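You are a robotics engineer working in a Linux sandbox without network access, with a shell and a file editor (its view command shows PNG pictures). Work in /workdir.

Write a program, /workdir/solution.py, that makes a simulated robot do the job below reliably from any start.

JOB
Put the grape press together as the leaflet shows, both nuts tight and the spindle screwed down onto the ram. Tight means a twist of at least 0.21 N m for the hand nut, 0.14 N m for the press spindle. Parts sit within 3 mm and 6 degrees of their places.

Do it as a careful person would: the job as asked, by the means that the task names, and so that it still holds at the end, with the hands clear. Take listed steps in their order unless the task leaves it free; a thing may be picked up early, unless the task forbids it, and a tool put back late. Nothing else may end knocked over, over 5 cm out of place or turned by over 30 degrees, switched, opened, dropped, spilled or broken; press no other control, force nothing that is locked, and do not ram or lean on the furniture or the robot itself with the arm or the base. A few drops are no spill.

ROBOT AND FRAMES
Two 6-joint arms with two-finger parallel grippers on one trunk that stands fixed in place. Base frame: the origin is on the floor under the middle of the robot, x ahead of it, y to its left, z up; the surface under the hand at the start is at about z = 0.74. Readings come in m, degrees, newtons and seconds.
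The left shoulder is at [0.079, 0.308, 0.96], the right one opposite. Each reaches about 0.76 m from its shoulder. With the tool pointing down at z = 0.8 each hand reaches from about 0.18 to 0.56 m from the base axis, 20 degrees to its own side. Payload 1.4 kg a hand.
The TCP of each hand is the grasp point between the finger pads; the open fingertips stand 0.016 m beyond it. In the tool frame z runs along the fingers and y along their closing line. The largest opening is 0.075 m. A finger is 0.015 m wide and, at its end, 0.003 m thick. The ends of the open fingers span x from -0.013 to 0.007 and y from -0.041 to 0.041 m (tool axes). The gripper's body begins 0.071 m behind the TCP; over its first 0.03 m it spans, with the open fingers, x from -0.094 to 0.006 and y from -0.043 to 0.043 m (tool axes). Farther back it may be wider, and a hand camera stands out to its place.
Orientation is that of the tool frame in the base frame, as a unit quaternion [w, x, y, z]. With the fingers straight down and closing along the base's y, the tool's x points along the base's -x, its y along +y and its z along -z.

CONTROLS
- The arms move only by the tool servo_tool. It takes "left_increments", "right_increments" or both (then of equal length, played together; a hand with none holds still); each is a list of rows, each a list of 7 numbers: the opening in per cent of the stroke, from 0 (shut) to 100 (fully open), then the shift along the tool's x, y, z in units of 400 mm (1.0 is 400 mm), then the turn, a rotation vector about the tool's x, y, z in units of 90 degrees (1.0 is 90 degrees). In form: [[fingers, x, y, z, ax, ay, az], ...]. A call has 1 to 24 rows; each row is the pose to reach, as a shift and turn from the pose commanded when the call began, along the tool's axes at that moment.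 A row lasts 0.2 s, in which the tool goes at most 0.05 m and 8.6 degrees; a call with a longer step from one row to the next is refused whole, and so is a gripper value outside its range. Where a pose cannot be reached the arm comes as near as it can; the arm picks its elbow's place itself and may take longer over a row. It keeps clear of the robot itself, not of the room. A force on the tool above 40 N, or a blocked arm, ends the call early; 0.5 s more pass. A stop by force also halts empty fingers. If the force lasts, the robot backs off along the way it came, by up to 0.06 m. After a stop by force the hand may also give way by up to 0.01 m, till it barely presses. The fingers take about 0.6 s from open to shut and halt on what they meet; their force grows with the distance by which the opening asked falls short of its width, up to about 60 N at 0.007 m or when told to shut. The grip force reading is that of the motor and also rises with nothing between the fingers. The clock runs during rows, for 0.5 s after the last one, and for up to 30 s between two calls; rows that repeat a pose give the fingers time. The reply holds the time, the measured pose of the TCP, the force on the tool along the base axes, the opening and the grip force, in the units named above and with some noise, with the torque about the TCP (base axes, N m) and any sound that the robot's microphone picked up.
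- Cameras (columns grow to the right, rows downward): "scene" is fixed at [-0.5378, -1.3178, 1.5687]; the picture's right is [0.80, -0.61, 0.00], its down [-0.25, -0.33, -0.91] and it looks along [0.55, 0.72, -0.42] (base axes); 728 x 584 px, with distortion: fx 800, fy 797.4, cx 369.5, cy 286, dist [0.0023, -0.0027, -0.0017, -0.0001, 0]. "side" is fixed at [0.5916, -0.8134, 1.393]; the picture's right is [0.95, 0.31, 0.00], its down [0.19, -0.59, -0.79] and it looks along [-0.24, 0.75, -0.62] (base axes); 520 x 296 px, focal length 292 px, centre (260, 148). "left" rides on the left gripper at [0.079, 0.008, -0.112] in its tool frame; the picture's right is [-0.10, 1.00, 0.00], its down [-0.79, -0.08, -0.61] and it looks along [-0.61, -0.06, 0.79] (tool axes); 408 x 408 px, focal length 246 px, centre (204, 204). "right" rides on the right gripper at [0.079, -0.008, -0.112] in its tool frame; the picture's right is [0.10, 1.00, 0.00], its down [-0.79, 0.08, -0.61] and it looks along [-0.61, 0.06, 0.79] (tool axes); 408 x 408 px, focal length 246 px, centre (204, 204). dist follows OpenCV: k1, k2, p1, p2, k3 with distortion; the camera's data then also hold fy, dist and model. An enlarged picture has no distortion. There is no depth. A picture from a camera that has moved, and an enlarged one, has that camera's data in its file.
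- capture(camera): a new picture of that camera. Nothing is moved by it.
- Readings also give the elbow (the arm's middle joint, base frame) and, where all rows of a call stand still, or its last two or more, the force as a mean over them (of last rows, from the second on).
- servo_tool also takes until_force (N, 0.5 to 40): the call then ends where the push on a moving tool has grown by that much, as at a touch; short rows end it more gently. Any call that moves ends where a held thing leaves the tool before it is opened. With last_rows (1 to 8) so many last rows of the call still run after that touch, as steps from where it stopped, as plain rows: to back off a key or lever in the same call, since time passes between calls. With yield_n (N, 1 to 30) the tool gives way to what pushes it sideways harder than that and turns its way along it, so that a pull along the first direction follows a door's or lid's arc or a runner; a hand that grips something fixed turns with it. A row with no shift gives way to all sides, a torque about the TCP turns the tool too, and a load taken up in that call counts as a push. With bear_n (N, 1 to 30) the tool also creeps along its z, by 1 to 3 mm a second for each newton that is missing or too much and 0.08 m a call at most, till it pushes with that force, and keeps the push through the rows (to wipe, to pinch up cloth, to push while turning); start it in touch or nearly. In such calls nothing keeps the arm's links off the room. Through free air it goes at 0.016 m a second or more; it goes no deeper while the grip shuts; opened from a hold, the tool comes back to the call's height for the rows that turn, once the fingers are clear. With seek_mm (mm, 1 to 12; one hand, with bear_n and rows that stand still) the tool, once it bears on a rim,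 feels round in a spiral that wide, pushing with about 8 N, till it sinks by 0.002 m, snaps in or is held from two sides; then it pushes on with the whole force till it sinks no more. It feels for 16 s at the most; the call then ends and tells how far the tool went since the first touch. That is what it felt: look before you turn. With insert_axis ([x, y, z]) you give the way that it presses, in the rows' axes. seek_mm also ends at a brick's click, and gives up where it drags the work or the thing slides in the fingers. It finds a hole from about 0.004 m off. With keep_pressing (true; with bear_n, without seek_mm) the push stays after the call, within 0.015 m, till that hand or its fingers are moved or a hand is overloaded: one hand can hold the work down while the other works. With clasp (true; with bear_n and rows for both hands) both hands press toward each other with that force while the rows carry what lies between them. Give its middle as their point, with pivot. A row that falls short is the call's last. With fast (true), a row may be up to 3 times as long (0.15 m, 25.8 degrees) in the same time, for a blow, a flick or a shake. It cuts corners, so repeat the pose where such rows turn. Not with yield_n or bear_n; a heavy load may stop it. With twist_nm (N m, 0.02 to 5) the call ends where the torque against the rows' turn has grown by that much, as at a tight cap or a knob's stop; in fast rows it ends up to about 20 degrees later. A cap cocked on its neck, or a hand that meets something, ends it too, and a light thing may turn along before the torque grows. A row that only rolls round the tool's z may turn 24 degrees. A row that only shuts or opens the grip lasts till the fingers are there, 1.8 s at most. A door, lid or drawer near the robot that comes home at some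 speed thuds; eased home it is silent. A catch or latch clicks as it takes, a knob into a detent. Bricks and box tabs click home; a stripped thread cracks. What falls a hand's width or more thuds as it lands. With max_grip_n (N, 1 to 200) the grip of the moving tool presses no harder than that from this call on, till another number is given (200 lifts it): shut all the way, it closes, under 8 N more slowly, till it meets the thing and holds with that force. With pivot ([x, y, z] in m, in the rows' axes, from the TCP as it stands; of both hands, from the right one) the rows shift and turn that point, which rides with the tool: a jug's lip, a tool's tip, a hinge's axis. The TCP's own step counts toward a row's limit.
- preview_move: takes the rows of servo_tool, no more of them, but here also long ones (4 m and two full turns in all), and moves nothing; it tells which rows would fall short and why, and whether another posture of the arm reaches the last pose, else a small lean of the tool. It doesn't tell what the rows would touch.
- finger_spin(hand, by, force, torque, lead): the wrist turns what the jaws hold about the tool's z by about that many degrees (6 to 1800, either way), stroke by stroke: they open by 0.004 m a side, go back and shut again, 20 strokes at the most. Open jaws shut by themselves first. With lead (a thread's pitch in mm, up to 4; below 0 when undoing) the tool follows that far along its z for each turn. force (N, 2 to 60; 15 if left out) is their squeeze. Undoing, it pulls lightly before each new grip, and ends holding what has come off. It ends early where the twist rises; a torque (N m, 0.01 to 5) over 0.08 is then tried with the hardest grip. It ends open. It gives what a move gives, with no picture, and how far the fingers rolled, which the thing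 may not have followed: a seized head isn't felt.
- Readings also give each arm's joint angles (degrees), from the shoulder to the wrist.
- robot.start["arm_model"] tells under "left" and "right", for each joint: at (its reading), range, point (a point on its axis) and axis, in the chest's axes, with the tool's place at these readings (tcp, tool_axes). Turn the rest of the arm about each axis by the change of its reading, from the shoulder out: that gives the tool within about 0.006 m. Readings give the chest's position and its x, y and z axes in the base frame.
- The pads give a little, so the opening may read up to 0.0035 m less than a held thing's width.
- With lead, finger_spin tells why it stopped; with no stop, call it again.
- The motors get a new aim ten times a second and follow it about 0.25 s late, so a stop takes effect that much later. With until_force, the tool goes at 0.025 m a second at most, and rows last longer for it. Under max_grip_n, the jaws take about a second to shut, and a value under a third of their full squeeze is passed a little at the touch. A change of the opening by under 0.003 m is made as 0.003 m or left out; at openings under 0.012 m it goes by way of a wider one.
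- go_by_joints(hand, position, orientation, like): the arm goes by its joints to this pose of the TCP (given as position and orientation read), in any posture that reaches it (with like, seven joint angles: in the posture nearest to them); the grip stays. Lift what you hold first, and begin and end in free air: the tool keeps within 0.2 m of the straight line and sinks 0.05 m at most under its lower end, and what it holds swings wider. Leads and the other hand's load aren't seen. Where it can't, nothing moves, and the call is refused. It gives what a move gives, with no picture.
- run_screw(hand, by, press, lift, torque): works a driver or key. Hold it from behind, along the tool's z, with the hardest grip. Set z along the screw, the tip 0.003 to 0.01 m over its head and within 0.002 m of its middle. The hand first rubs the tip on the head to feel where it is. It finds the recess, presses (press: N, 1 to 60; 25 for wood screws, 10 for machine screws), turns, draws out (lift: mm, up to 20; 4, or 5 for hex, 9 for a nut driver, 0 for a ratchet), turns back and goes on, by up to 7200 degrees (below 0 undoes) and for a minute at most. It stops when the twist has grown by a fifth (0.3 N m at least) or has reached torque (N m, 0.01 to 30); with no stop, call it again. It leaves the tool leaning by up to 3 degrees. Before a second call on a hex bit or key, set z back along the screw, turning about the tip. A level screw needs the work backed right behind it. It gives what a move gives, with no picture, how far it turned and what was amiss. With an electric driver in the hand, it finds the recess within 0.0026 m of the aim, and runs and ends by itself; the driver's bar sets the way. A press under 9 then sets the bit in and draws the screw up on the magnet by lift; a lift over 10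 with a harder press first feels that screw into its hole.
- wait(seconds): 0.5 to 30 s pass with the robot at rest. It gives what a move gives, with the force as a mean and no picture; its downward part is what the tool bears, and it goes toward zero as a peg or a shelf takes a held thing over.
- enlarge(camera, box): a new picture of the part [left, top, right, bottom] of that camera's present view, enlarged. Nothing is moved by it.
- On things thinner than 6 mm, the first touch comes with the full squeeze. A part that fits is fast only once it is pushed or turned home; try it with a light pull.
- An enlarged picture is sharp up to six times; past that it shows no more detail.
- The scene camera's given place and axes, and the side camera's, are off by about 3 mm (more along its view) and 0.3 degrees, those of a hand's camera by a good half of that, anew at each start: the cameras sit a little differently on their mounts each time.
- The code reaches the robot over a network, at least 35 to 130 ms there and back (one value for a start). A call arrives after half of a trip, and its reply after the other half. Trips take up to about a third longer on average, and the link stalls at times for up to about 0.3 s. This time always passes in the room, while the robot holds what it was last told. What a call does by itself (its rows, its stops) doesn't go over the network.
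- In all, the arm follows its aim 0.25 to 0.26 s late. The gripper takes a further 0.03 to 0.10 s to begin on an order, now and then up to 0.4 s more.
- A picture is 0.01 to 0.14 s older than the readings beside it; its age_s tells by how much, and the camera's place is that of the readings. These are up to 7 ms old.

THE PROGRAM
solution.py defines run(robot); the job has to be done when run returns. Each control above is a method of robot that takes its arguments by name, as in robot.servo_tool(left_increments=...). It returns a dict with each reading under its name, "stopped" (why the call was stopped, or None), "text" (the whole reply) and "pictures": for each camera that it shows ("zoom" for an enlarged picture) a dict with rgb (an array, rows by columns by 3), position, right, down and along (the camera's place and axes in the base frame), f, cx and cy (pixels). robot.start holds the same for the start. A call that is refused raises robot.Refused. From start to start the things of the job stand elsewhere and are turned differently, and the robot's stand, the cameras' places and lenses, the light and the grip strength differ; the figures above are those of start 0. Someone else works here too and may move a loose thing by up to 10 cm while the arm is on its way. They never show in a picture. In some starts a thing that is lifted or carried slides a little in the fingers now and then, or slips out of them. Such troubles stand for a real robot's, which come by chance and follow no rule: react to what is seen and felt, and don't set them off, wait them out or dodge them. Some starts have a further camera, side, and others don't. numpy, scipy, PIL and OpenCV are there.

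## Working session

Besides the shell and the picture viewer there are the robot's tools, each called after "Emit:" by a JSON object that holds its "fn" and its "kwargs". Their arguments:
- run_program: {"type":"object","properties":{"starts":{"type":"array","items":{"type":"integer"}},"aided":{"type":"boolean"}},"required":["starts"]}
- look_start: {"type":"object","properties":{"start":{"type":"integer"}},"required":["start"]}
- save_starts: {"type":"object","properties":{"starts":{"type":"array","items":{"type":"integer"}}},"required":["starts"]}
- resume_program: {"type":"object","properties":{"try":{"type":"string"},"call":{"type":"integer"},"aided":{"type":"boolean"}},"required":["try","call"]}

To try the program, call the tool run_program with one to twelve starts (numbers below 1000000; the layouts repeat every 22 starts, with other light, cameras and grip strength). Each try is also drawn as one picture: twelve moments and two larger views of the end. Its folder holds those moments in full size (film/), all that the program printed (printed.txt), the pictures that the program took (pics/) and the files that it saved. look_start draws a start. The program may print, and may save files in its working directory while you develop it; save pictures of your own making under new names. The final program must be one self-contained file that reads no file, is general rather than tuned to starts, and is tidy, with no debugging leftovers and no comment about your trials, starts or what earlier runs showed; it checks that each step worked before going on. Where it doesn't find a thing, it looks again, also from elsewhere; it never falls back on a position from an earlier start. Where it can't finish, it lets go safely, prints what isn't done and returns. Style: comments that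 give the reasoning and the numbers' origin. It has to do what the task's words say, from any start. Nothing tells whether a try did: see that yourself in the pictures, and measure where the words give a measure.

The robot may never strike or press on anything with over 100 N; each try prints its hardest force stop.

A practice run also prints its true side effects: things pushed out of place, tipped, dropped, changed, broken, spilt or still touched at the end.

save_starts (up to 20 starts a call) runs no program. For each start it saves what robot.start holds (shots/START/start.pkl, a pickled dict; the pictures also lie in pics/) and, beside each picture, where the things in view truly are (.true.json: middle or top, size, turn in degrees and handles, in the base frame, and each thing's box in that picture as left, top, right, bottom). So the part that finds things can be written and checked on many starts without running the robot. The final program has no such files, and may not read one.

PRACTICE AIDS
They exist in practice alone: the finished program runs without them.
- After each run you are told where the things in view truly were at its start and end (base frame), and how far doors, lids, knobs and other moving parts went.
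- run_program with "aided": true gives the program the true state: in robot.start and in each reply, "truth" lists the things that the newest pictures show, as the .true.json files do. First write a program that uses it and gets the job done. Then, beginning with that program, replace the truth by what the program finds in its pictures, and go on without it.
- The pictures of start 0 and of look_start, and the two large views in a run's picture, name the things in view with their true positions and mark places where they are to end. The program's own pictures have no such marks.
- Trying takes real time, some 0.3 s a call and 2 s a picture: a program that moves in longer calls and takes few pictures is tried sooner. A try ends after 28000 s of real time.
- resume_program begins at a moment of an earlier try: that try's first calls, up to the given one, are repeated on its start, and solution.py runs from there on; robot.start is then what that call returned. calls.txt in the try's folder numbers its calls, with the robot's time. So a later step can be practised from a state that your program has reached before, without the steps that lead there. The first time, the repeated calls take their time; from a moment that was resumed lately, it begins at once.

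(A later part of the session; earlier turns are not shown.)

```bash
cd /workdir && cat src/d_vision.py src/f_belief.py
```

```text
# ---------------------------------------------------------------------------
# Pictures: scoring and fitting a shape's pose against one picture
# ---------------------------------------------------------------------------
SLANTS = 8      # edge directions told apart when scanning


def camera_pose(picture):
    u, _, v = np.linalg.svd(np.array([picture[axis] for axis in ("right", "down", "along")]).T)
    T = shift(*picture["position"])
    T[:3, :3] = u @ v
    return T


class View:
    """A picture and what is worked out from it. Poses and points are in the camera's frame."""

    def __init__(self, rgb, focal, centre):
        self.rgb, self.focal, self.centre = np.asarray(rgb, np.float32), focal, np.asarray(centre, float)
        self.size = np.array(self.rgb.shape[1::-1])
        # Logarithms make a contrast count the same in light and shade; the 20 keeps black from being all grain.
        self.tones = cv2.GaussianBlur(np.log(self.rgb + 20), (0, 0), 0.8)
        self.blind = np.zeros(self.rgb.shape[:2], np.float32)

    @classmethod
    def of(cls, picture):
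        return cls(picture["rgb"], picture["f"], (picture["cx"] - 0.5, picture["cy"] - 0.5))

    def project(self, points):
        return self.centre + self.focal * points[..., :2] / np.maximum(points[..., 2:], 1e-3)

    def inside(self, pixels, margin=3):
        return ((pixels > margin) & (pixels < self.size - 1 - margin)).all(axis=-1)

    @cached_property
    def halved(self):
        view = View(cv2.pyrDown(self.rgb), self.focal / 2, self.centre / 2)
        view.blind = cv2.pyrDown(self.blind)
        return view

    def reduced(self, scale):
        """The picture halved until a pixel is about `scale` of the present ones."""
        return self.halved.reduced(scale / 2) if scale > 1.5 and self.size.min() > 60 else self

    @cached_property
    def gradients(self):
        return cv2.Sobel(self.tones, -1, 1, 0) / 8, cv2.Sobel(self.tones, -1, 0, 1) / 8

    @cached_property
    def grain(self):
        """The gradient that blank surfaces show."""
        return float(np.percentile(np.hypot(*map(lengths, self.gradients)), 35))

    @cached_property
    def layers(self):
        """One map of edges for each slant, then one for each stuff."""
        gx, gy = self.gradients
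        slopes = [lengths(gx * math.cos(a) + gy * math.sin(a)) for a in np.arange(SLANTS) * math.pi / SLANTS]
        layers = []
        for k, slope in enumerate(slopes):
            edges = ramp(slope - 1.3 * slopes[k - SLANTS // 2], self.grain, self.grain + 0.03) * (1 - self.blind)
            # Where edges lie all about, as on print, a match says little.
            layers.append(cv2.GaussianBlur(edges, (0, 0), 0.9) - cv2.blur(edges, (15, 15)))
        hue, saturation, value = cv2.split(cv2.cvtColor(self.rgb / 255, cv2.COLOR_RGB2HSV))
        hue = (hue + 60) % 360 - 60
        # The table stays under a saturation of 0.4 in any light; red lies round 0 degrees, wood and brass at 20 to 50.
        lit = ramp(value, 0.08, 0.16)
        red = ramp(saturation, 0.28, 0.42) * ramp(hue, 19, 12) * ramp(hue, -40, -25) * lit
        warm = ramp(saturation, 0.4, 0.52) * ramp(hue, 10, 17) * ramp(hue, 70, 58) * lit
        black = ramp(value / np.percentile(value, 92), 0.5, 0.33) * (1 - np.maximum(red, warm))
        pale = 1 - np.maximum(np.maximum(red, warm), black)
        return np.array(layers + [stuff * (1 - self.blind) for stuff in (red, warm, black, pale)], np.float32)

    @cached_property
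    def padded(self):
        return np.pad(self.layers, ((0, 0), (2 * WIDEST_SCAN,) * 2, (2 * WIDEST_SCAN,) * 2))

    def windows(self, layers, pixels, weights, reach):
        """The weighted sum of the layers' surroundings at the pixels."""
        corner = np.round(pixels).astype(int) + 2 * WIDEST_SCAN - reach
        side = 2 * reach + 1
        near = ((corner >= 0) & (corner + side <= self.size + 4 * WIDEST_SCAN)).all(axis=1)
        stack = sliding_window_view(self.padded, (side, side), axis=(1, 2))
        return np.tensordot(weights[near].astype(np.float32), stack[layers[near], corner[near, 1], corner[near, 0]], 1)

    def edges_near(self, pixels, normals, reach):
        """How far along each normal the likeliest edge lies, and how clear it is (0 to 1)."""
        offsets = np.arange(-math.ceil(reach) - 1, math.ceil(reach) + 1.1, 0.5)
        lines = pixels[:, None] + normals[:, None] * offsets[:, None]
        along = normals[:, None, ::-1] * [1.5, -1.5]
        tones = sum(cv2.remap(self.tones, (lines + k * along).astype(np.float32), None, cv2.INTER_LINEAR,
                              borderMode=cv2.BORDER_REPLICATE) for k in (-1, 0, 1)) / 3
        slope, offsets = lengths(tones[:, 2:] - tones[:, :-2]), offsets[2:-2]
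        before, here, after = slope[:, :-2], slope[:, 1:-1], slope[:, 2:]
        merit = np.minimum(here, 0.12) * (here > before) * (here >= after) * np.exp(-0.5 * (offsets / (0.6 * reach)) ** 2)
        best = np.arange(len(pixels)), merit.argmax(axis=1)
        peak = 0.25 * (before - after)[best] / np.minimum((before + after - 2 * here)[best], -1e-6)
        floor = 0.006 + 1.5 * self.grain
        return offsets[best[1]] + np.clip(peak, -0.5, 0.5), ramp(here[best], floor, floor + 0.05) * (merit[best] > 0)


WIDEST_SCAN = 24    # pixels to either side; farther searches use a reduced picture


def trace(view, pose, points, tangents, spans):
    """Pixels, normals and lengths in pixels of edge samples."""
    pixels = view.project(apply(pose, points))
    along = view.project(apply(pose, points + tangents * spans[:, None])) - pixels
    return pixels, unit(along)[:, ::-1] * [1, -1], lengths(along)


def scan(view, shape, pose, reach, hidden=None):
    """How well edges and colours agree with the picture, for each shift of the shape across it."""
    eye = inv(pose)[:3, 3]
    points, lifted, tangents, spans = shape.outline(eye, most=220)
    few = np.arange(min(len(shape.skin), 110))
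    few = few[~shape.hides(shape.skin[few], eye)]
    seen = np.ones(len(points), bool)
    if hidden:
        seen, few = ~hidden(lifted), few[~hidden(shape.skin[few])]
    pixels, normals, spans = trace(view, pose, points[seen], tangents[seen], spans[seen])
    slants = np.round(np.arctan2(normals[:, 1], normals[:, 0]) / math.pi * SLANTS).astype(int) % SLANTS
    edges = view.windows(slants, pixels, spans / (spans.sum() + 1e-9), reach)
    spots = view.project(apply(pose, shape.spots[few]))
    # Steel mirrors whatever is near, so it counts little beside paint, wood and knobs.
    weights = np.where(shape.stuff[few] == PALE, 0.25, 1.0)
    return edges, view.windows(SLANTS + shape.stuff[few], spots, weights / (weights.sum() + 1e-9), reach)


def shifted(view, shape, pose, scores):
    """The pose shifted across the picture to where the scores peak."""
    peak = np.array(np.unravel_index(scores.argmax(), scores.shape))[::-1] - len(scores) // 2
    return shift(*(peak * apply(pose, shape.middle)[2] / view.focal), 0) @ pose


class Fit:
    """A shape's pose fitted to a picture, starting from a guess whose covariance is `doubt`.

    pose      in the camera's frame
    weight    what the picture alone says of it: the inverse covariance of a step along the shape's axes
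    share     how much of the outline is in view
    support   how much of that lies on edges of the picture
    colour    how much of the surface in view has the right colour
    """

    def __init__(self, view, shape, guess, doubt, hidden=None, start=None):
        self.view, self.shape, self.pose = view, shape, guess if start is None else start
        self.guess, self.prior = guess, np.linalg.inv(doubt)
        self.hidden = (lambda points: hidden(apply(self.pose, points))) if hidden else None
        self.share = self.support = self.colour = 0.0
        scale = view.focal / max(apply(guess, shape.middle)[2], 0.03)
        about_middle = adjoint(shift(*-shape.middle))
        across = guess[:2, :3] @ (about_middle @ doubt @ about_middle.T)[:3, :3] @ guess[:2, :3].T
        sigma = scale * math.sqrt(np.linalg.eigvalsh(across)[-1])
        coarse = view.reduced(max(sigma / 6, min(sigma / 2, shape.radius * scale / 40)))
        shrink = coarse.focal / view.focal
        reach = int(np.clip(3 * sigma * shrink, 2, WIDEST_SCAN))
        edges, colour = scan(coarse, shape, self.pose, reach, self.hidden)
        away = np.hypot(*np.mgrid[-reach:reach + 1, -reach:reach + 1]) / (sigma * shrink + 1)
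        self.pose = shifted(coarse, shape, self.pose, edges + 0.3 * colour - 0.008 * away ** 2)
        levels = [view]
        while levels[0] is not coarse:
            levels.insert(0, levels[0].halved)
        for level in levels:
            if not self.refine(level, (5, 4, 3, 3) if level is coarse else (3, 2.5, 2)):
                return
        if self.refine(view, (2, 2)):
            spots = view.project(apply(self.pose, shape.spots))
            seen = view.inside(spots) & ~shape.hides(shape.skin, inv(self.pose)[:3, 3])
            if hidden:
                seen &= ~self.hidden(shape.skin)
            weights = np.where(shape.stuff[seen] == PALE, 0.25, 1.0)
            x, y = np.round(spots[seen] / 2).astype(int).T
            self.colour = (weights @ view.halved.layers[SLANTS + shape.stuff[seen], y, x] + 0.7) / (weights.sum() + 1)

    def refine(self, view, reaches):
        """Gauss-Newton steps that draw the outline onto the nearest edges."""
        points, lifted, tangents, spans = self.shape.outline(inv(self.pose)[:3, 3])
        pixels, _, drawn = trace(view, self.pose, points, tangents, spans)
        seen = view.inside(pixels) & (apply(self.pose, points)[:, 2] > 0.02)
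        if self.hidden:
            seen[seen] = ~self.hidden(lifted[seen])
        if seen.sum() < 8:
            return False
        self.share = spans[seen].sum() / spans.sum()
        points, tangents, spans = points[seen], tangents[seen], spans[seen]
        for reach in reaches:
            pixels, normals, drawn = trace(view, self.pose, points, tangents, spans)
            off, clear = view.edges_near(pixels, normals, reach)
            seen_at = apply(self.pose, points)
            depthward = -(normals * seen_at[:, :2]).sum(axis=1) / seen_at[:, 2]
            slope = (np.c_[normals, depthward] * view.focal / seen_at[:, 2:]) @ self.pose[:3, :3]
            J = np.c_[slope, np.cross(points, slope)]
            # Eight pixels of clear edge count as one measurement good to a pixel.
            counts = np.minimum(drawn / 8, 1)
            weights = counts * clear / (1 + (off / (0.4 * reach)) ** 2)
            self.weight, self.pull = J.T @ (J * weights[:, None]), J.T @ (weights * off)
            step = np.linalg.solve(self.weight + self.prior, self.pull + self.prior @ step_to(self.pose, self.guess))
            self.pose, self.pull = moved(self.pose, step), self.pull - self.weight @ step
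        self.support = counts @ (ramp(clear, 0, 0.4) * ramp(np.abs(off), 1.8, 0.9)) / counts.sum()
        return True


# ---------------------------------------------------------------------------
# One Kalman filter holds the errors of the arms, the cameras and the things together. The
# readings are off by millimetres and degrees, so every picture also calibrates the arm.
# ---------------------------------------------------------------------------
class Frame:
    """A pose relative to a parent frame (None: the base), known to within a small step along its own axes."""

    def __init__(self, belief, parent, local, doubt):
        self.belief, self.parent, self.local = belief, parent, local
        self.terms = belief.add(self, doubt)

    @property
    def pose(self):
        return self.local if self.parent is None else self.parent.pose @ self.local

    def motions(self):
        """How each of the filter's terms would move this frame, told in the base frame."""
        M = self.belief.motions(self.parent)
        M[:, self.terms] += adjoint(self.pose)
        return M

    def correct(self, error):
        self.local = moved(self.local, error)


class Hand(Frame):
    """Where an arm's tool truly is: each joint's reading is off by a fixed part and one that wanders with posture."""

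    FIXED, WANDER, BACKLASH = 1.2 * DEG, 0.2 * DEG, 0.03 * DEG

    def __init__(self, belief, arm):
        super().__init__(belief, None, None, np.diag(np.repeat([self.FIXED, self.WANDER], 6)) ** 2)
        self.arm, self.errors, self.aged_at = arm, np.zeros(12), arm.q

    @property
    def offset(self):
        return self.errors[:6] + self.errors[6:]

    @property
    def q(self):
        return self.arm.q + self.offset

    @property
    def pose(self):
        return self.arm.tool(self.q)

    def motions(self):
        M = self.belief.motions(None)
        M[:, self.terms] = np.tile(adjoint(shift(*self.pose[:3, 3])) @ self.arm.jacobian(self.q), 2)
        return M

    def correct(self, error):
        self.errors += error

    def age(self):
        """Forgets the wandering part as far as the arm has moved; a joint that has stirred may have backlash."""
        travel = np.abs(self.arm.q - self.aged_at)
        self.aged_at = self.arm.q
        kept = math.exp(-norm(travel) / (120 * DEG))
        terms, P = np.arange(self.terms.start + 6, self.terms.stop), self.belief.doubt
        self.errors[6:] *= kept
        P[terms] *= kept
        P[:, terms] *= kept
        P[terms, terms] += (1 - kept ** 2) * self.WANDER ** 2 + np.minimum(travel / 4, self.BACKLASH) ** 2


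class Belief:
    def __init__(self):
        self.frames, self.doubt = [], np.zeros((0, 0))

    def add(self, frame, doubt):
        terms = slice(len(self.doubt), len(self.doubt) + len(doubt))
        self.doubt = np.pad(self.doubt, (0, len(doubt)))
        self.doubt[terms, terms] = doubt
        self.frames.append(frame)
        return terms

    def motions(self, frame):
        return np.zeros((6, len(self.doubt))) if frame is None else frame.motions()

    def between(self, frame, other):
        """The frame's pose in the other's, and how the filter's terms move it along its own axes."""
        pose = frame.pose
        H = adjoint(inv(pose)) @ (frame.motions() - self.motions(other))
        return pose if other is None else inv(other.pose) @ pose, H

    def doubt_between(self, frame, other):
        H = self.between(frame, other)[1]
        return H @ self.doubt @ H.T

    def loosen(self, frame, doubt):
        self.doubt[frame.terms, frame.terms] += doubt

    def restart(self, frame, parent, local, doubt):
        frame.parent, frame.local = parent, local
        self.doubt[frame.terms] = self.doubt[:, frame.terms] = 0
        self.loosen(frame, doubt)

    def attach(self, frame, parent):
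        """Lets the frame ride on another parent from now on."""
        local, H = self.between(frame, parent)
        frame.parent, frame.local = parent, local
        change = np.eye(len(self.doubt))
        change[frame.terms] = H
        self.doubt = change @ self.doubt @ change.T

    def fuse(self, frame, other, pose, weight, pull=0):
        """Takes in that the frame lies at `pose` in the other's, with that inverse covariance."""
        total = np.zeros(len(self.doubt))
        for _ in range(2):
            expected, H = self.between(frame, other)
            gain = self.doubt @ H.T @ np.linalg.inv(np.eye(6) + weight @ H @ self.doubt @ H.T)
            errors = gain @ (weight @ (step_to(expected, pose) + H @ total) + pull)
            for each in self.frames:
                each.correct((errors - total)[each.terms])
            total = errors
        self.doubt -= gain @ weight @ H @ self.doubt
        self.doubt = (self.doubt + self.doubt.T) / 2
```

```bash
cd /workdir && cat src/g_world.py exp/load.py exp/t_det.py exp/hd.py exp/t3.py
```

```text
# ---------------------------------------------------------------------------
# The world: finding the things and keeping track of them
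# ---------------------------------------------------------------------------
ARM_REACH = 0.80        # nothing of the job lies farther from both shoulders


def along_base(pose, doubt):
    """A covariance given along the base axes, told along the pose's own."""
    A = adjoint(inv(pose) @ shift(*pose[:3, 3]))
    return A @ doubt @ A.T


class Thing(Frame):
    def __init__(self, belief, kind):
        super().__init__(belief, None, UPRIGHT, np.zeros((6, 6)))
        self.kind, self.shape = kind, kind.shape
        self.known = False      # whether it has been found, and not lost since
        self.socket = None      # the prepared place that it sits in

    @property
    def middle(self):
        return apply(self.pose, self.shape.middle)


class Socket:
    """A prepared place for a kind of part, on the pan or in a holder; `entry` is the way down into it, in mm."""

    def __init__(self, owner, kind, local, entry, loose=(1, 1, 0.3)):
        self.owner, self.kind, self.local, self.entry, self.loose = owner, kind, local, entry, loose

    @property
    def pose(self):
        return self.owner.pose @ self.local


class Camera(Frame):
    def __init__(self, belief, name, picture, hand=None):
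        given = camera_pose(picture)
        if hand:
            given = inv(hand.arm.read) @ given
        super().__init__(belief, hand, given, spread(2, 0.25) if hand else spread(np.array([3, 3, 6]), 0.3))
        self.name, self.given = name, given
        self.whole = View.of(picture)


class World:
    def __init__(self, robot):
        self.robot, self.belief = robot, Belief()
        self.hands = [Hand(self.belief, Arm(robot, side)) for side in ("left", "right")]
        hands = {hand.arm.side: hand for hand in self.hands}
        self.cameras = {name: Camera(self.belief, name, picture, hands.get(name))
                        for name, picture in robot.start["pictures"].items()}
        self.things = [Thing(self.belief, kind) for kind in KINDS for _ in range(kind.count)]
        self.trunk = trunk_shape(), shift(*robot.start["chest position"])
        holder, stand = self.all(HOLDER)[0], self.all(TUBE_STAND)[0]
        self.sockets = [Socket(stand, TUBE, shift(0, y * MM, PEG_FOOT * MM), PEG_TOP - PEG_FOOT) for y in (-PEG_Y, PEG_Y)]
        self.sockets += [Socket(holder, STAPLE, shift(x * MM, 0, (HOLDER_TOP - LEG) * MM), LEG) for x in STAPLE_HOLES]
        self.sockets += [Socket(holder, SPINDLE, shift(SPINDLE_HOLE * MM, 0, 4 * MM), HOLDER_TOP - 4, (1, 1, 4))]

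    def all(self, kind):
        return [thing for thing in self.things if thing.kind is kind]

    def known(self, but=()):
        return [thing for thing in self.things if thing.known and thing not in but]

    # --- pictures

    def picture(self, camera, points=None):
        """A new View: the whole picture, or enlarged to the given points in the base frame."""
        if points is None:
            picture = self.robot.capture(camera=camera.name)["pictures"][camera.name]
        else:
            whole = camera.whole
            pixels = np.clip(whole.project(apply(inv(camera.pose), points)), 0, whole.size)
            low, high = pixels.min(axis=0), pixels.max(axis=0)
            # Past six times an enlarged picture shows nothing more.
            size = np.floor(whole.size * np.clip(((high - low) / whole.size).max(), 1 / 6, 1))
            corner = np.round(np.clip((low + high - size) / 2, 0, whole.size - size))
            box = [int(v) for v in (*corner, *(corner + size))]
            picture = self.robot.enlarge(camera=camera.name, box=box)["pictures"]["zoom"]
        if camera.parent:
            # The camera's place has more digits than the hand's reading.
            arm = camera.parent.arm
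            arm.read = camera_pose(picture) @ inv(camera.given)
            arm.q = arm.joints(arm.read)
        for hand in self.hands:
            hand.age()
        return View.of(picture)

    def robot_balls(self, camera):
        """The balls of both arms in a camera's frame, without those round the camera itself."""
        centres, radii = map(np.concatenate, zip(*(hand.arm.balls(hand.q, hand.arm.opening) for hand in self.hands)))
        centres = apply(inv(camera.pose), centres)
        ahead = centres[:, 2] > radii + 0.012
        return centres[ahead], radii[ahead] + 0.8 * MM

    def cover(self, camera, shape, pose, but=()):
        """A test of which points (camera's frame) on a shape are hidden by the robot or by other things."""
        middle, to_camera = apply(pose, shape.middle), inv(camera.pose)

        def in_the_way(centres, radii):
            along = np.clip(centres @ middle / (middle @ middle), 0, 1)
            return lengths(centres - along[..., None] * middle) < radii + shape.radius + 0.03

        centres, radii = self.robot_balls(camera)
        near = in_the_way(centres, radii)
        centres, radii = centres[near], radii[near]
        solids = [(thing.shape, to_camera @ thing.pose) for thing in self.known(but)]
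        solids = [(s, inv(T)) for s, T in solids if in_the_way(apply(T, s.middle), s.radius)]
        if not camera.parent:
            solids.append((self.trunk[0], inv(to_camera @ self.trunk[1])))

        def hidden(points):
            along = np.clip(points @ centres.T / (points ** 2).sum(axis=1)[:, None], 0, 1)
            covered = (lengths(centres - along[..., None] * points[:, None]) < radii).any(axis=1)
            for solid, T in solids:
                covered |= solid.hides(apply(T, points), T[:3, 3])
            return covered
        return hidden

    def fit(self, view, camera, thing, extra=spread(1, 0.5)):
        """The best Fit of a thing, searched for as widely as it is in doubt, and by `extra` more."""
        guess, shape = inv(camera.pose) @ thing.pose, thing.shape
        doubt = self.belief.doubt_between(thing, camera) + extra
        hidden = self.cover(camera, shape, guess, [thing])
        # A fit draws in turns of some 4 degrees; where more is in doubt, it starts from several.
        turning = doubt[3:, 3:] * (np.outer(X + Y, X + Y) if thing.kind.round else 1)
        variances, axes = np.linalg.eigh(turning)
        count = min(int(2 * math.sqrt(variances[-1]) / (5 * DEG)), 5)
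        turns = [axes[:, -1] * k * 5 * DEG for k in range(-count, count + 1)]
        lobed = thing.kind.round and thing.kind.period and doubt[5, 5] > (5 * DEG) ** 2
        rolls = np.arange(-2, 2) * thing.kind.period / 4 * DEG if lobed else [0]
        fits = [Fit(view, shape, guess, doubt, hidden, guess @ turn(v, shape.middle) @ turn(Z * roll))
                for v, roll in itertools.product(turns, rolls)]
        return max(fits, key=lambda fit: fit.support + 0.5 * fit.colour)

    def take(self, fit, frame, camera):
        """Takes a Fit into the filter. Shapes and edges are true only to tenths of a mm, and less in depth."""
        distance = norm(fit.pose[:3, 3])
        ray = unit(inv(fit.pose)[:3, 3])
        floor = spread(0.15, 0.15 + 0.02 / fit.shape.radius)
        floor[:3, :3] += np.outer(ray, ray) * (distance * (0.002 + 0.12 * MM / fit.shape.radius)) ** 2
        soften = np.linalg.inv(np.eye(6) + fit.weight @ floor)
        self.belief.fuse(frame, camera, fit.pose, soften @ fit.weight, soften @ fit.pull)

    def in_view(self, view, camera, thing):
        points = apply(inv(camera.pose) @ thing.pose, thing.shape.skin)
        return (view.inside(view.project(points)) & (points[:, 2] > 0.02)).mean()

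    def track(self, view, camera, things):
        """Measures the things in a picture, the large ones first. Returns those that were seen."""
        seen = []
        for thing in sorted(things, key=self.things.index):
            if self.in_view(view, camera, thing) > 0.15:
                fit = self.fit(view, camera, thing)
                if fit.share > 0.2 and fit.support > 0.55 and fit.colour > 0.55:
                    self.take(fit, thing, camera)
                    seen.append(thing)
        return seen

    def see_fingers(self, view, camera):
        """Finds how the camera truly sits on its hand, from the fingers in its picture."""
        hand = camera.parent
        fit = Fit(view, fingers_shape(hand.arm.opening), inv(camera.local), self.belief.doubt_between(hand, camera))
        if fit.support > 0.6:
            self.take(fit, hand, camera)

    # --- searching

    def clashes(self, kind, pose, camera):
        """Whether a thing at this pose would lie inside a known one, or mostly behind them."""
        points, eye = apply(pose, kind.shape.spots[:80]), camera.pose[:3, 3]
        inside, behind = np.zeros((2, len(points)), bool)
        for other in self.known():
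            T = inv(other.pose)
            if norm(other.middle - pose[:3, 3]) < other.shape.radius + 2 * kind.shape.radius + 0.2:
                inside |= other.shape.distance(apply(T, points)) < 1.5 * MM
                behind |= other.shape.hides(apply(T, points), apply(T, eye))
        return inside.mean() > 0.15 or behind.mean() > 0.6

    def propose(self, view, camera, kind):
        """Poses on the table at which the picture suggests a thing of this kind, the likeliest first."""
        shape, to_camera, eye = kind.shape, inv(camera.pose), camera.pose[:3, 3]
        pitch = max(0.04, 0.6 * shape.radius)
        poses = kind.lying(12 if shape.radius > 0.04 else 20)
        cells = np.array([(x, y, 0) for x in np.arange(-0.4, 0.95, pitch) for y in np.arange(-1.1, 1.1, pitch)])
        cells = cells[np.min([lengths((cells - hand.arm.base)[:, :2]) for hand in self.hands], axis=0) < ARM_REACH + shape.radius]
        middles = apply(to_camera, cells + apply(poses[0], shape.middle))
        scales = view.focal / np.maximum(middles[:, 2], 1e-3)
        margins = -scales * (pitch / 2 + (kind is LEAFLET) * shape.radius / 2)
        shown = view.inside(view.project(middles), margins[:, None]) & (middles[:, 2] > 0.12) & (lengths(middles) < 0.8)
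        found = []
        for cell, middle, scale in zip(cells[shown], middles[shown], scales[shown]):
            level = view.reduced(shape.radius * scale / 26)
            scale *= level.focal / view.focal
            reach = min(math.ceil(0.62 * pitch * scale), WIDEST_SCAN)
            near = int(reach + 0.7 * shape.radius * scale)
            x, y = np.maximum(np.round(level.project(middle)).astype(int) - near, 0)
            around = level.layers[:, y:y + 2 * near, x:x + 2 * near]
            cue = (around[:SLANTS].max(axis=0) > 0.3) * around[-1] if kind.stuff == PALE else around[SLANTS + kind.stuff]
            if cue.sum() < 0.08 * (shape.radius * scale) ** 2:
                continue
            for pose in poses:
                guess = to_camera @ shift(*cell) @ pose
                edges, colour = scan(level, shape, guess, reach)
                scores = edges + 0.4 * colour
                found.append((scores.max(), pose, shifted(level, shape, guess, scores)))
        proposals = []
        for score, pose, guess in sorted(found, key=lambda entry: -entry[0])[:60]:
            middle, ray = apply(pose, shape.middle), apply(camera.pose @ guess, shape.middle) - eye
            pose = shift(*(eye + ray * (middle - eye)[2] / ray[2] - middle)) @ pose
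            if score > 0.36 and len(proposals) < 8 and not self.clashes(kind, pose, camera):
                proposals.append((score, pose))
        return proposals

    def suppose(self, thing, pose, socket=None):
        """Starts the thing's estimate afresh, in a socket or free to slide and turn on the table."""
        thing.socket = socket
        spin = spread(0, Z * 20 * thing.kind.round)
        if socket:
            self.belief.restart(thing, socket.owner, inv(socket.owner.pose) @ pose, spread(np.array(socket.loose), 1) + spin)
        else:
            self.belief.restart(thing, None, pose, along_base(pose, spread(np.array([8, 8, 0.3]), np.array([0.3, 0.3, 4]))) + spin)

    def search(self, view, camera, kinds):
        """Looks in a hand camera's picture for the missing things of these kinds."""
        for centre, radius in zip(*self.robot_balls(camera)):
            cv2.circle(view.blind, np.round(view.project(centre)).astype(int).tolist(),
                       int(view.focal * radius / centre[2]) + 2, 1.0, -1)
        for kind in kinds:
            missing = [thing for thing in self.all(kind) if not thing.known]
            if not missing:
                continue
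            options = [(s.pose, s) for s in self.sockets if s.kind is kind and s.owner.known and self.vacant(s)]
            options += [(pose, None) for _, pose in self.propose(view, camera, kind)]
            rated = []
            for pose, socket in options:
                self.suppose(missing[0], pose, socket)
                fit = self.fit(view, camera, missing[0], spread(0, 0))
                if fit.share > (0.25 if kind is LEAFLET else 0.5) and fit.support > 0.5 and fit.colour > 0.6:
                    rated.append((fit.support + 0.3 * fit.colour + 0.1 * bool(socket), fit, pose, socket))
            for _, fit, pose, socket in sorted(rated, key=lambda entry: -entry[0])[:4]:
                if missing and not self.clashes(kind, camera.pose @ fit.pose, camera):
                    if self.confirm(missing[0], camera, fit, pose, socket):
                        missing.pop(0)

    def confirm(self, thing, camera, fit, pose, socket):
        """Accepts a find if an enlarged picture bears it out."""
        self.suppose(thing, pose, socket)
        corners = apply(camera.pose @ fit.pose, thing.shape.skin)
        view = self.picture(camera, np.vstack([corners + 0.006, corners - 0.006]))
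        doubt = self.belief.doubt_between(thing, camera)
        guess = inv(camera.pose) @ thing.pose
        closer = Fit(view, thing.shape, guess, doubt, self.cover(camera, thing.shape, guess), fit.pose)
        thing.known = closer.support > 0.6 and closer.colour > 0.6
        if thing.known:
            self.belief.loosen(thing, spread(0, 0) if socket else along_base(pose, spread(np.array([50, 50, 0]), Z * 20)))
            self.take(closer, thing, camera)
        return thing.known

    def vacant(self, socket):
        return all(thing.socket is not socket for thing in self.known())
import glob,pickle,sys,time,json
exec(''.join(open(f).read() for f in sorted(glob.glob('/workdir/src/*.py'))))
np.set_printoptions(precision=2,suppress=True,linewidth=170)
def draw(view,shape,pose,hidden=None,im=None,col=(0,255,0),k=1):
    if im is None: im=cv2.resize(view.rgb.astype('u1')[...,::-1],None,fx=k,fy=k,interpolation=cv2.INTER_CUBIC)
    p,l,t,s=shape.outline(inv(pose)[:3,3])
    if hidden: p=p[~hidden(apply(pose,l))]
    for u in (view.project(apply(pose,p))+.5)*k-.5:
        if abs(u).max()<5000: cv2.circle(im,tuple((u*16).round().astype(int)),13,col,-1,cv2.LINE_AA,4)
    return im
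def sheet(ims,name='/workdir/mine/m.png',cols=3,size=600):
    ims=[cv2.resize(i,None,fx=size/i.shape[1],fy=size/i.shape[1],interpolation=cv2.INTER_AREA) for i in ims]; H=max(i.shape[0] for i in ims)
    ims=[cv2.copyMakeBorder(i,0,H-i.shape[0],0,size-i.shape[1],0) for i in ims]
    while len(ims)%cols: ims.append(ims[0]*0)
    cv2.imwrite(name,np.vstack([np.hstack(ims[i:i+cols]) for i in range(0,len(ims),cols)]))
def picture(f):
    p=json.load(open(f+'.json')); p['rgb']=cv2.imread(f+'.png')[...,::-1]; return p
def tune(build,free,views,poses,doubt=None,psig=2,rounds=4,hid=None):
    """fits builder keywords"""
    par=dict(zip(build.__code__.co_varnames,build.__defaults__)); p0=dict(par); poses=list(poses); G=list(poses); doubt=spread(3,3) if doubt is None else doubt
    for it in range(rounds):
        sh=build(**par); n=len(free); H=np.eye(n)/psig**2; g=np.array([p0[k]-par[k] for k in free])/psig**2; sup=[]
        alts=[build(**{**par,k:par[k]+.01}) for k in free]
        for j,v in enumerate(views):
            h=hid[j] if hid else None
            F=Fit(v,sh,G[j],doubt,h,start=poses[j]) if it==0 else FF[j]
            if it==0 and j==0: FF=[]
            if it==0: FF.append(F)
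            F.shape=sh; F.refine(v,(4,3,3)); poses[j]=P=F.pose; sup.append(F.support); eye=inv(P)[:3,3]
            pts,l,t,s=sh.outline(eye); ok=v.inside(v.project(apply(P,pts)))
            if h: ok&=~h(apply(P,l))
            pts,t,s=pts[ok],t[ok],s[ok]; px,nr,dr=trace(v,P,pts,t,s); off,cl=v.edges_near(px,nr,5 if it<rounds-2 else 3); w=np.minimum(dr/8,1)*cl/(1+(off/2)**2)
            Js=[]
            for a in alts:
                q=a.outline(eye)[0]; i=lengths(pts[:,None]-q).argmin(1); d=q[i]-pts; d[lengths(d)>5e-5]=0; Js.append(((v.project(apply(P,pts+d))-px)*nr).sum(1)/.01)
            Js=np.array(Js).T; Jp=np.array([((v.project(apply(moved(P,e*1e-6),pts))-px)*nr).sum(1)/1e-6 for e in np.eye(6)]).T
            A=np.linalg.inv(Jp.T@(Jp*w[:,None])+F.prior); B=Js.T@(Jp*w[:,None])
            H+=Js.T@(Js*w[:,None])-B@A@B.T; g+=Js.T@(w*off)-B@A@(Jp.T@(w*off)+F.prior@step_to(P,G[j]))
        x=np.linalg.solve(H,g)
        for k,d in zip(free,x): par[k]+=d
    sd=np.sqrt(np.diag(np.linalg.inv(H))); print(' '.join(f'{k}={par[k]:.2f}({s:.2f})' for k,s in zip(free,sd)),'support',np.array(sup))
    return build(**par),poses
def survey(s):
    st,o=pickle.load(open(glob.glob(f'/workdir/runs/*_start{s}/survey.pkl')[0],'rb')); T={}
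    for v in o:
        t=v['truth']; t=t['things'] if isinstance(t,dict) else t
        for x in t: T[(x['name'],tuple(x['centre']))]=x
        v['pic']=dict(v['pic'],rgb=cv2.imdecode(v['pic']['rgb'],1)); p=v['pic']
        v['big']=dict(p,rgb=cv2.imdecode(v['big'],1),f=p['f']*3,cx=p['cx']*3,cy=p['cy']*3)
    for f in glob.glob(f'/workdir/shots/{s}/pics/*.true.json'):
        for x in json.load(open(f))['things']: T[(x['name'],tuple(x['centre']))]=x
    return st,o,list(T.values())
def crop(p,P,w):
    v=View.of(p); u=v.project(apply(inv(camera_pose(p)),P)); x,y=np.clip((u-w).astype(int),0,None)
    return View(v.rgb[y:y+2*w,x:x+2*w],v.focal,v.centre-[x,y])
exec(open('/workdir/exp/load.py').read())
NAMES={'press pan':PAN,'strainer dish':DISH,'basket half':HALF,'brass staple':STAPLE,'spacer tube':TUBE,'press ram':RAM,'crossbar':BAR,'hand nut':NUT,'press spindle':SPINDLE,'spacer holder':TUBE_STAND,'press parts holder':HOLDER,'press leaflet':LEAFLET}
CEN={PAN:(0,-14,85),HALF:(32,0,42.5),LEAFLET:(0,159,-19.5)}
def centre(kind,pose): return apply(pose,np.array(CEN[kind])*MM if kind in CEN else kind.shape.middle)
def miss(kind,pose,T):
    c=[t for t in T if NAMES[t['name']] is kind]
    if not c: return np.full(3,np.nan),0
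    t=min(c,key=lambda t:norm(centre(kind,pose)-t['centre'])); d=(yaw_of(pose)/DEG-t['yaw'])
    return (centre(kind,pose)-t['centre'])*1000,0 if kind.round else (d+kind.period/2)%kind.period-kind.period/2
class Fake:
    def capture(s,camera): return {'pictures':{camera:s.v['pic']}}
    def enlarge(s,camera,box):
        s.n+=1; p=s.v['pic']; k=408/(box[2]-box[0]); im=cv2.resize(p['rgb'],None,fx=3,fy=3,interpolation=cv2.INTER_CUBIC)
        big=s.v['big']['rgb'].astype(float)
        for y in(0,408):
            for x in(0,408,816): t=big[y:y+408,x:x+408]; im[y:y+408,x:x+408]=np.clip(t*im[y:y+408,x:x+408].mean((0,1))/t.mean((0,1)),0,255)
        im=cv2.resize(im[box[1]*3:box[3]*3,box[0]*3:box[2]*3],(408,408),interpolation=cv2.INTER_AREA if k<3 else cv2.INTER_CUBIC)
        return {'pictures':{'zoom':dict(p,rgb=im,f=p['f']*k,cx=(p['cx']-box[0])*k,cy=(p['cy']-box[1])*k)}}
VERB='-v' in sys.argv
_c=World.confirm
def confirm(s,thing,camera,fit,pose,socket):
    global LAST
    r=_c(s,thing,camera,fit,pose,socket); e,y=miss(thing.kind,camera.pose@fit.pose,T)
    if VERB or r!=(norm(e)<30): print('   ',i,thing.kind.name,'first %.2f %.2f %.2f'%(fit.share,fit.support,fit.colour),'zoom %.2f %.2f'%(LAST.support,LAST.colour),r,e.round(),round(y),bool(socket))
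    return r
World.confirm=confirm
_f=Fit.__init__
def fi(s,*a,**k):
    global LAST
    _f(s,*a,**k); LAST=s
Fit.__init__=fi
if __name__=='__main__':
  for s in map(int,[a for a in sys.argv[1:] if a[0]!='-']):
    st,o,T=survey(s); R=Fake(); R.start=st; R.n=0; w=World(R); t0=time.time(); ims=[]
    park=np.array([50,-14.46,107.1,77.36,0,0])*DEG
    for h in w.hands: h.arm.q=park*[h.arm.sign,1,1,1,1,1]
    for i,v in enumerate(o):
        R.v=v; cam=w.cameras[v['side']]; cam.parent.arm.opening=v['opening']
        if i==6: w.hands[0].arm.q=park
        view=w.picture(cam); w.see_fingers(view,cam); w.track(view,cam,w.known()); w.search(view,cam,KINDS)
        im=None
        for t in w.known(): im=draw(view,t.shape,inv(cam.pose)@t.pose,w.cover(cam,t.shape,inv(cam.pose)@t.pose,[t]),im,k=2)
        ims.append(draw(view,fingers_shape(v['opening']),inv(cam.local),None,im,(0,255,255),k=2)[:600])
    print('start',s,'%.0f s'%(time.time()-t0),R.n,'zooms; missing',[t.kind.name for t in w.things if not t.known])
    print('   ',' '.join('%s%s/%d'%(t.kind.name[-4:],miss(t.kind,t.pose,T)[0].round().astype(int).tolist(),miss(t.kind,t.pose,T)[1]) for t in w.known()).replace(', ',','))
    sheet(ims,cols=4,size=480)
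import pickle
np.set_printoptions(precision=2,suppress=True,linewidth=170)
def T_(p,yaw=0,tilt=0): return shift(*p)@turn(Z*yaw*DEG)@turn(Y*(180-tilt)*DEG)
class Spy:
    def __init__(s,r): s.r=r; s.start=r.start; s.log=[]; s.Refused=r.Refused
    def __getattr__(s,n):
        def f(**k):
            r=getattr(s.r,n)(**k); s.last=r; s.log.append((n,k,{a:b for a,b in r.items() if a!='pictures'})); return r
        return f
def line(a,T,n=6):
    g=gap(a.read,T); return [a.joints(nudged(a.read,g*(i+1)/n)) for i in range(n)]
def say(*a): print(*a,file=open('say.txt','a'))
def view(a,head,rad,z,tilt):
    h=head*a.sign*DEG
    return a.joints(shift(a.base[0]+rad*math.cos(h),a.base[1]+rad*math.sin(h),z)@turn(Z*h)@turn(Y*(180-tilt)*DEG))
VIEWS=[(-25,.22,1.0,0),(-62,.24,1.0,3),(-45,.38,1.05,22),(-8,.38,1.05,22),(30,.38,1.05,22),(25,.22,1.0,0)]
def run(robot):
    robot=Spy(robot); A=[Arm(robot,s) for s in('left','right')]; out=[]
    def park(a): a.follow([view(a,50,.2,1.02,10)])
    for a in A:
        a.width=.01; a.follow([a.joints(shift(0,0,max(0,1.0-a.read[2,3]))@a.read)]); park(a)
    for a in A:
        for v in VIEWS:
            a.follow([view(a,*v)]); r=robot.capture(camera=a.side); pic=r['pictures'][a.side]
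            big=np.vstack([np.hstack([robot.enlarge(camera=a.side,box=[x,y,x+136,y+136])['pictures']['zoom']['rgb'] for x in(0,136,272)]) for y in(0,136)])
            pic=dict(pic); pic['rgb']=cv2.imencode('.png',pic['rgb'])[1]
            out.append(dict(side=a.side,pic=pic,big=cv2.imencode('.png',big)[1],q=a.q,opening=a.opening,truth=r['truth']))
        park(a)
    pickle.dump((robot.start,out),open('survey.pkl','wb'))
```

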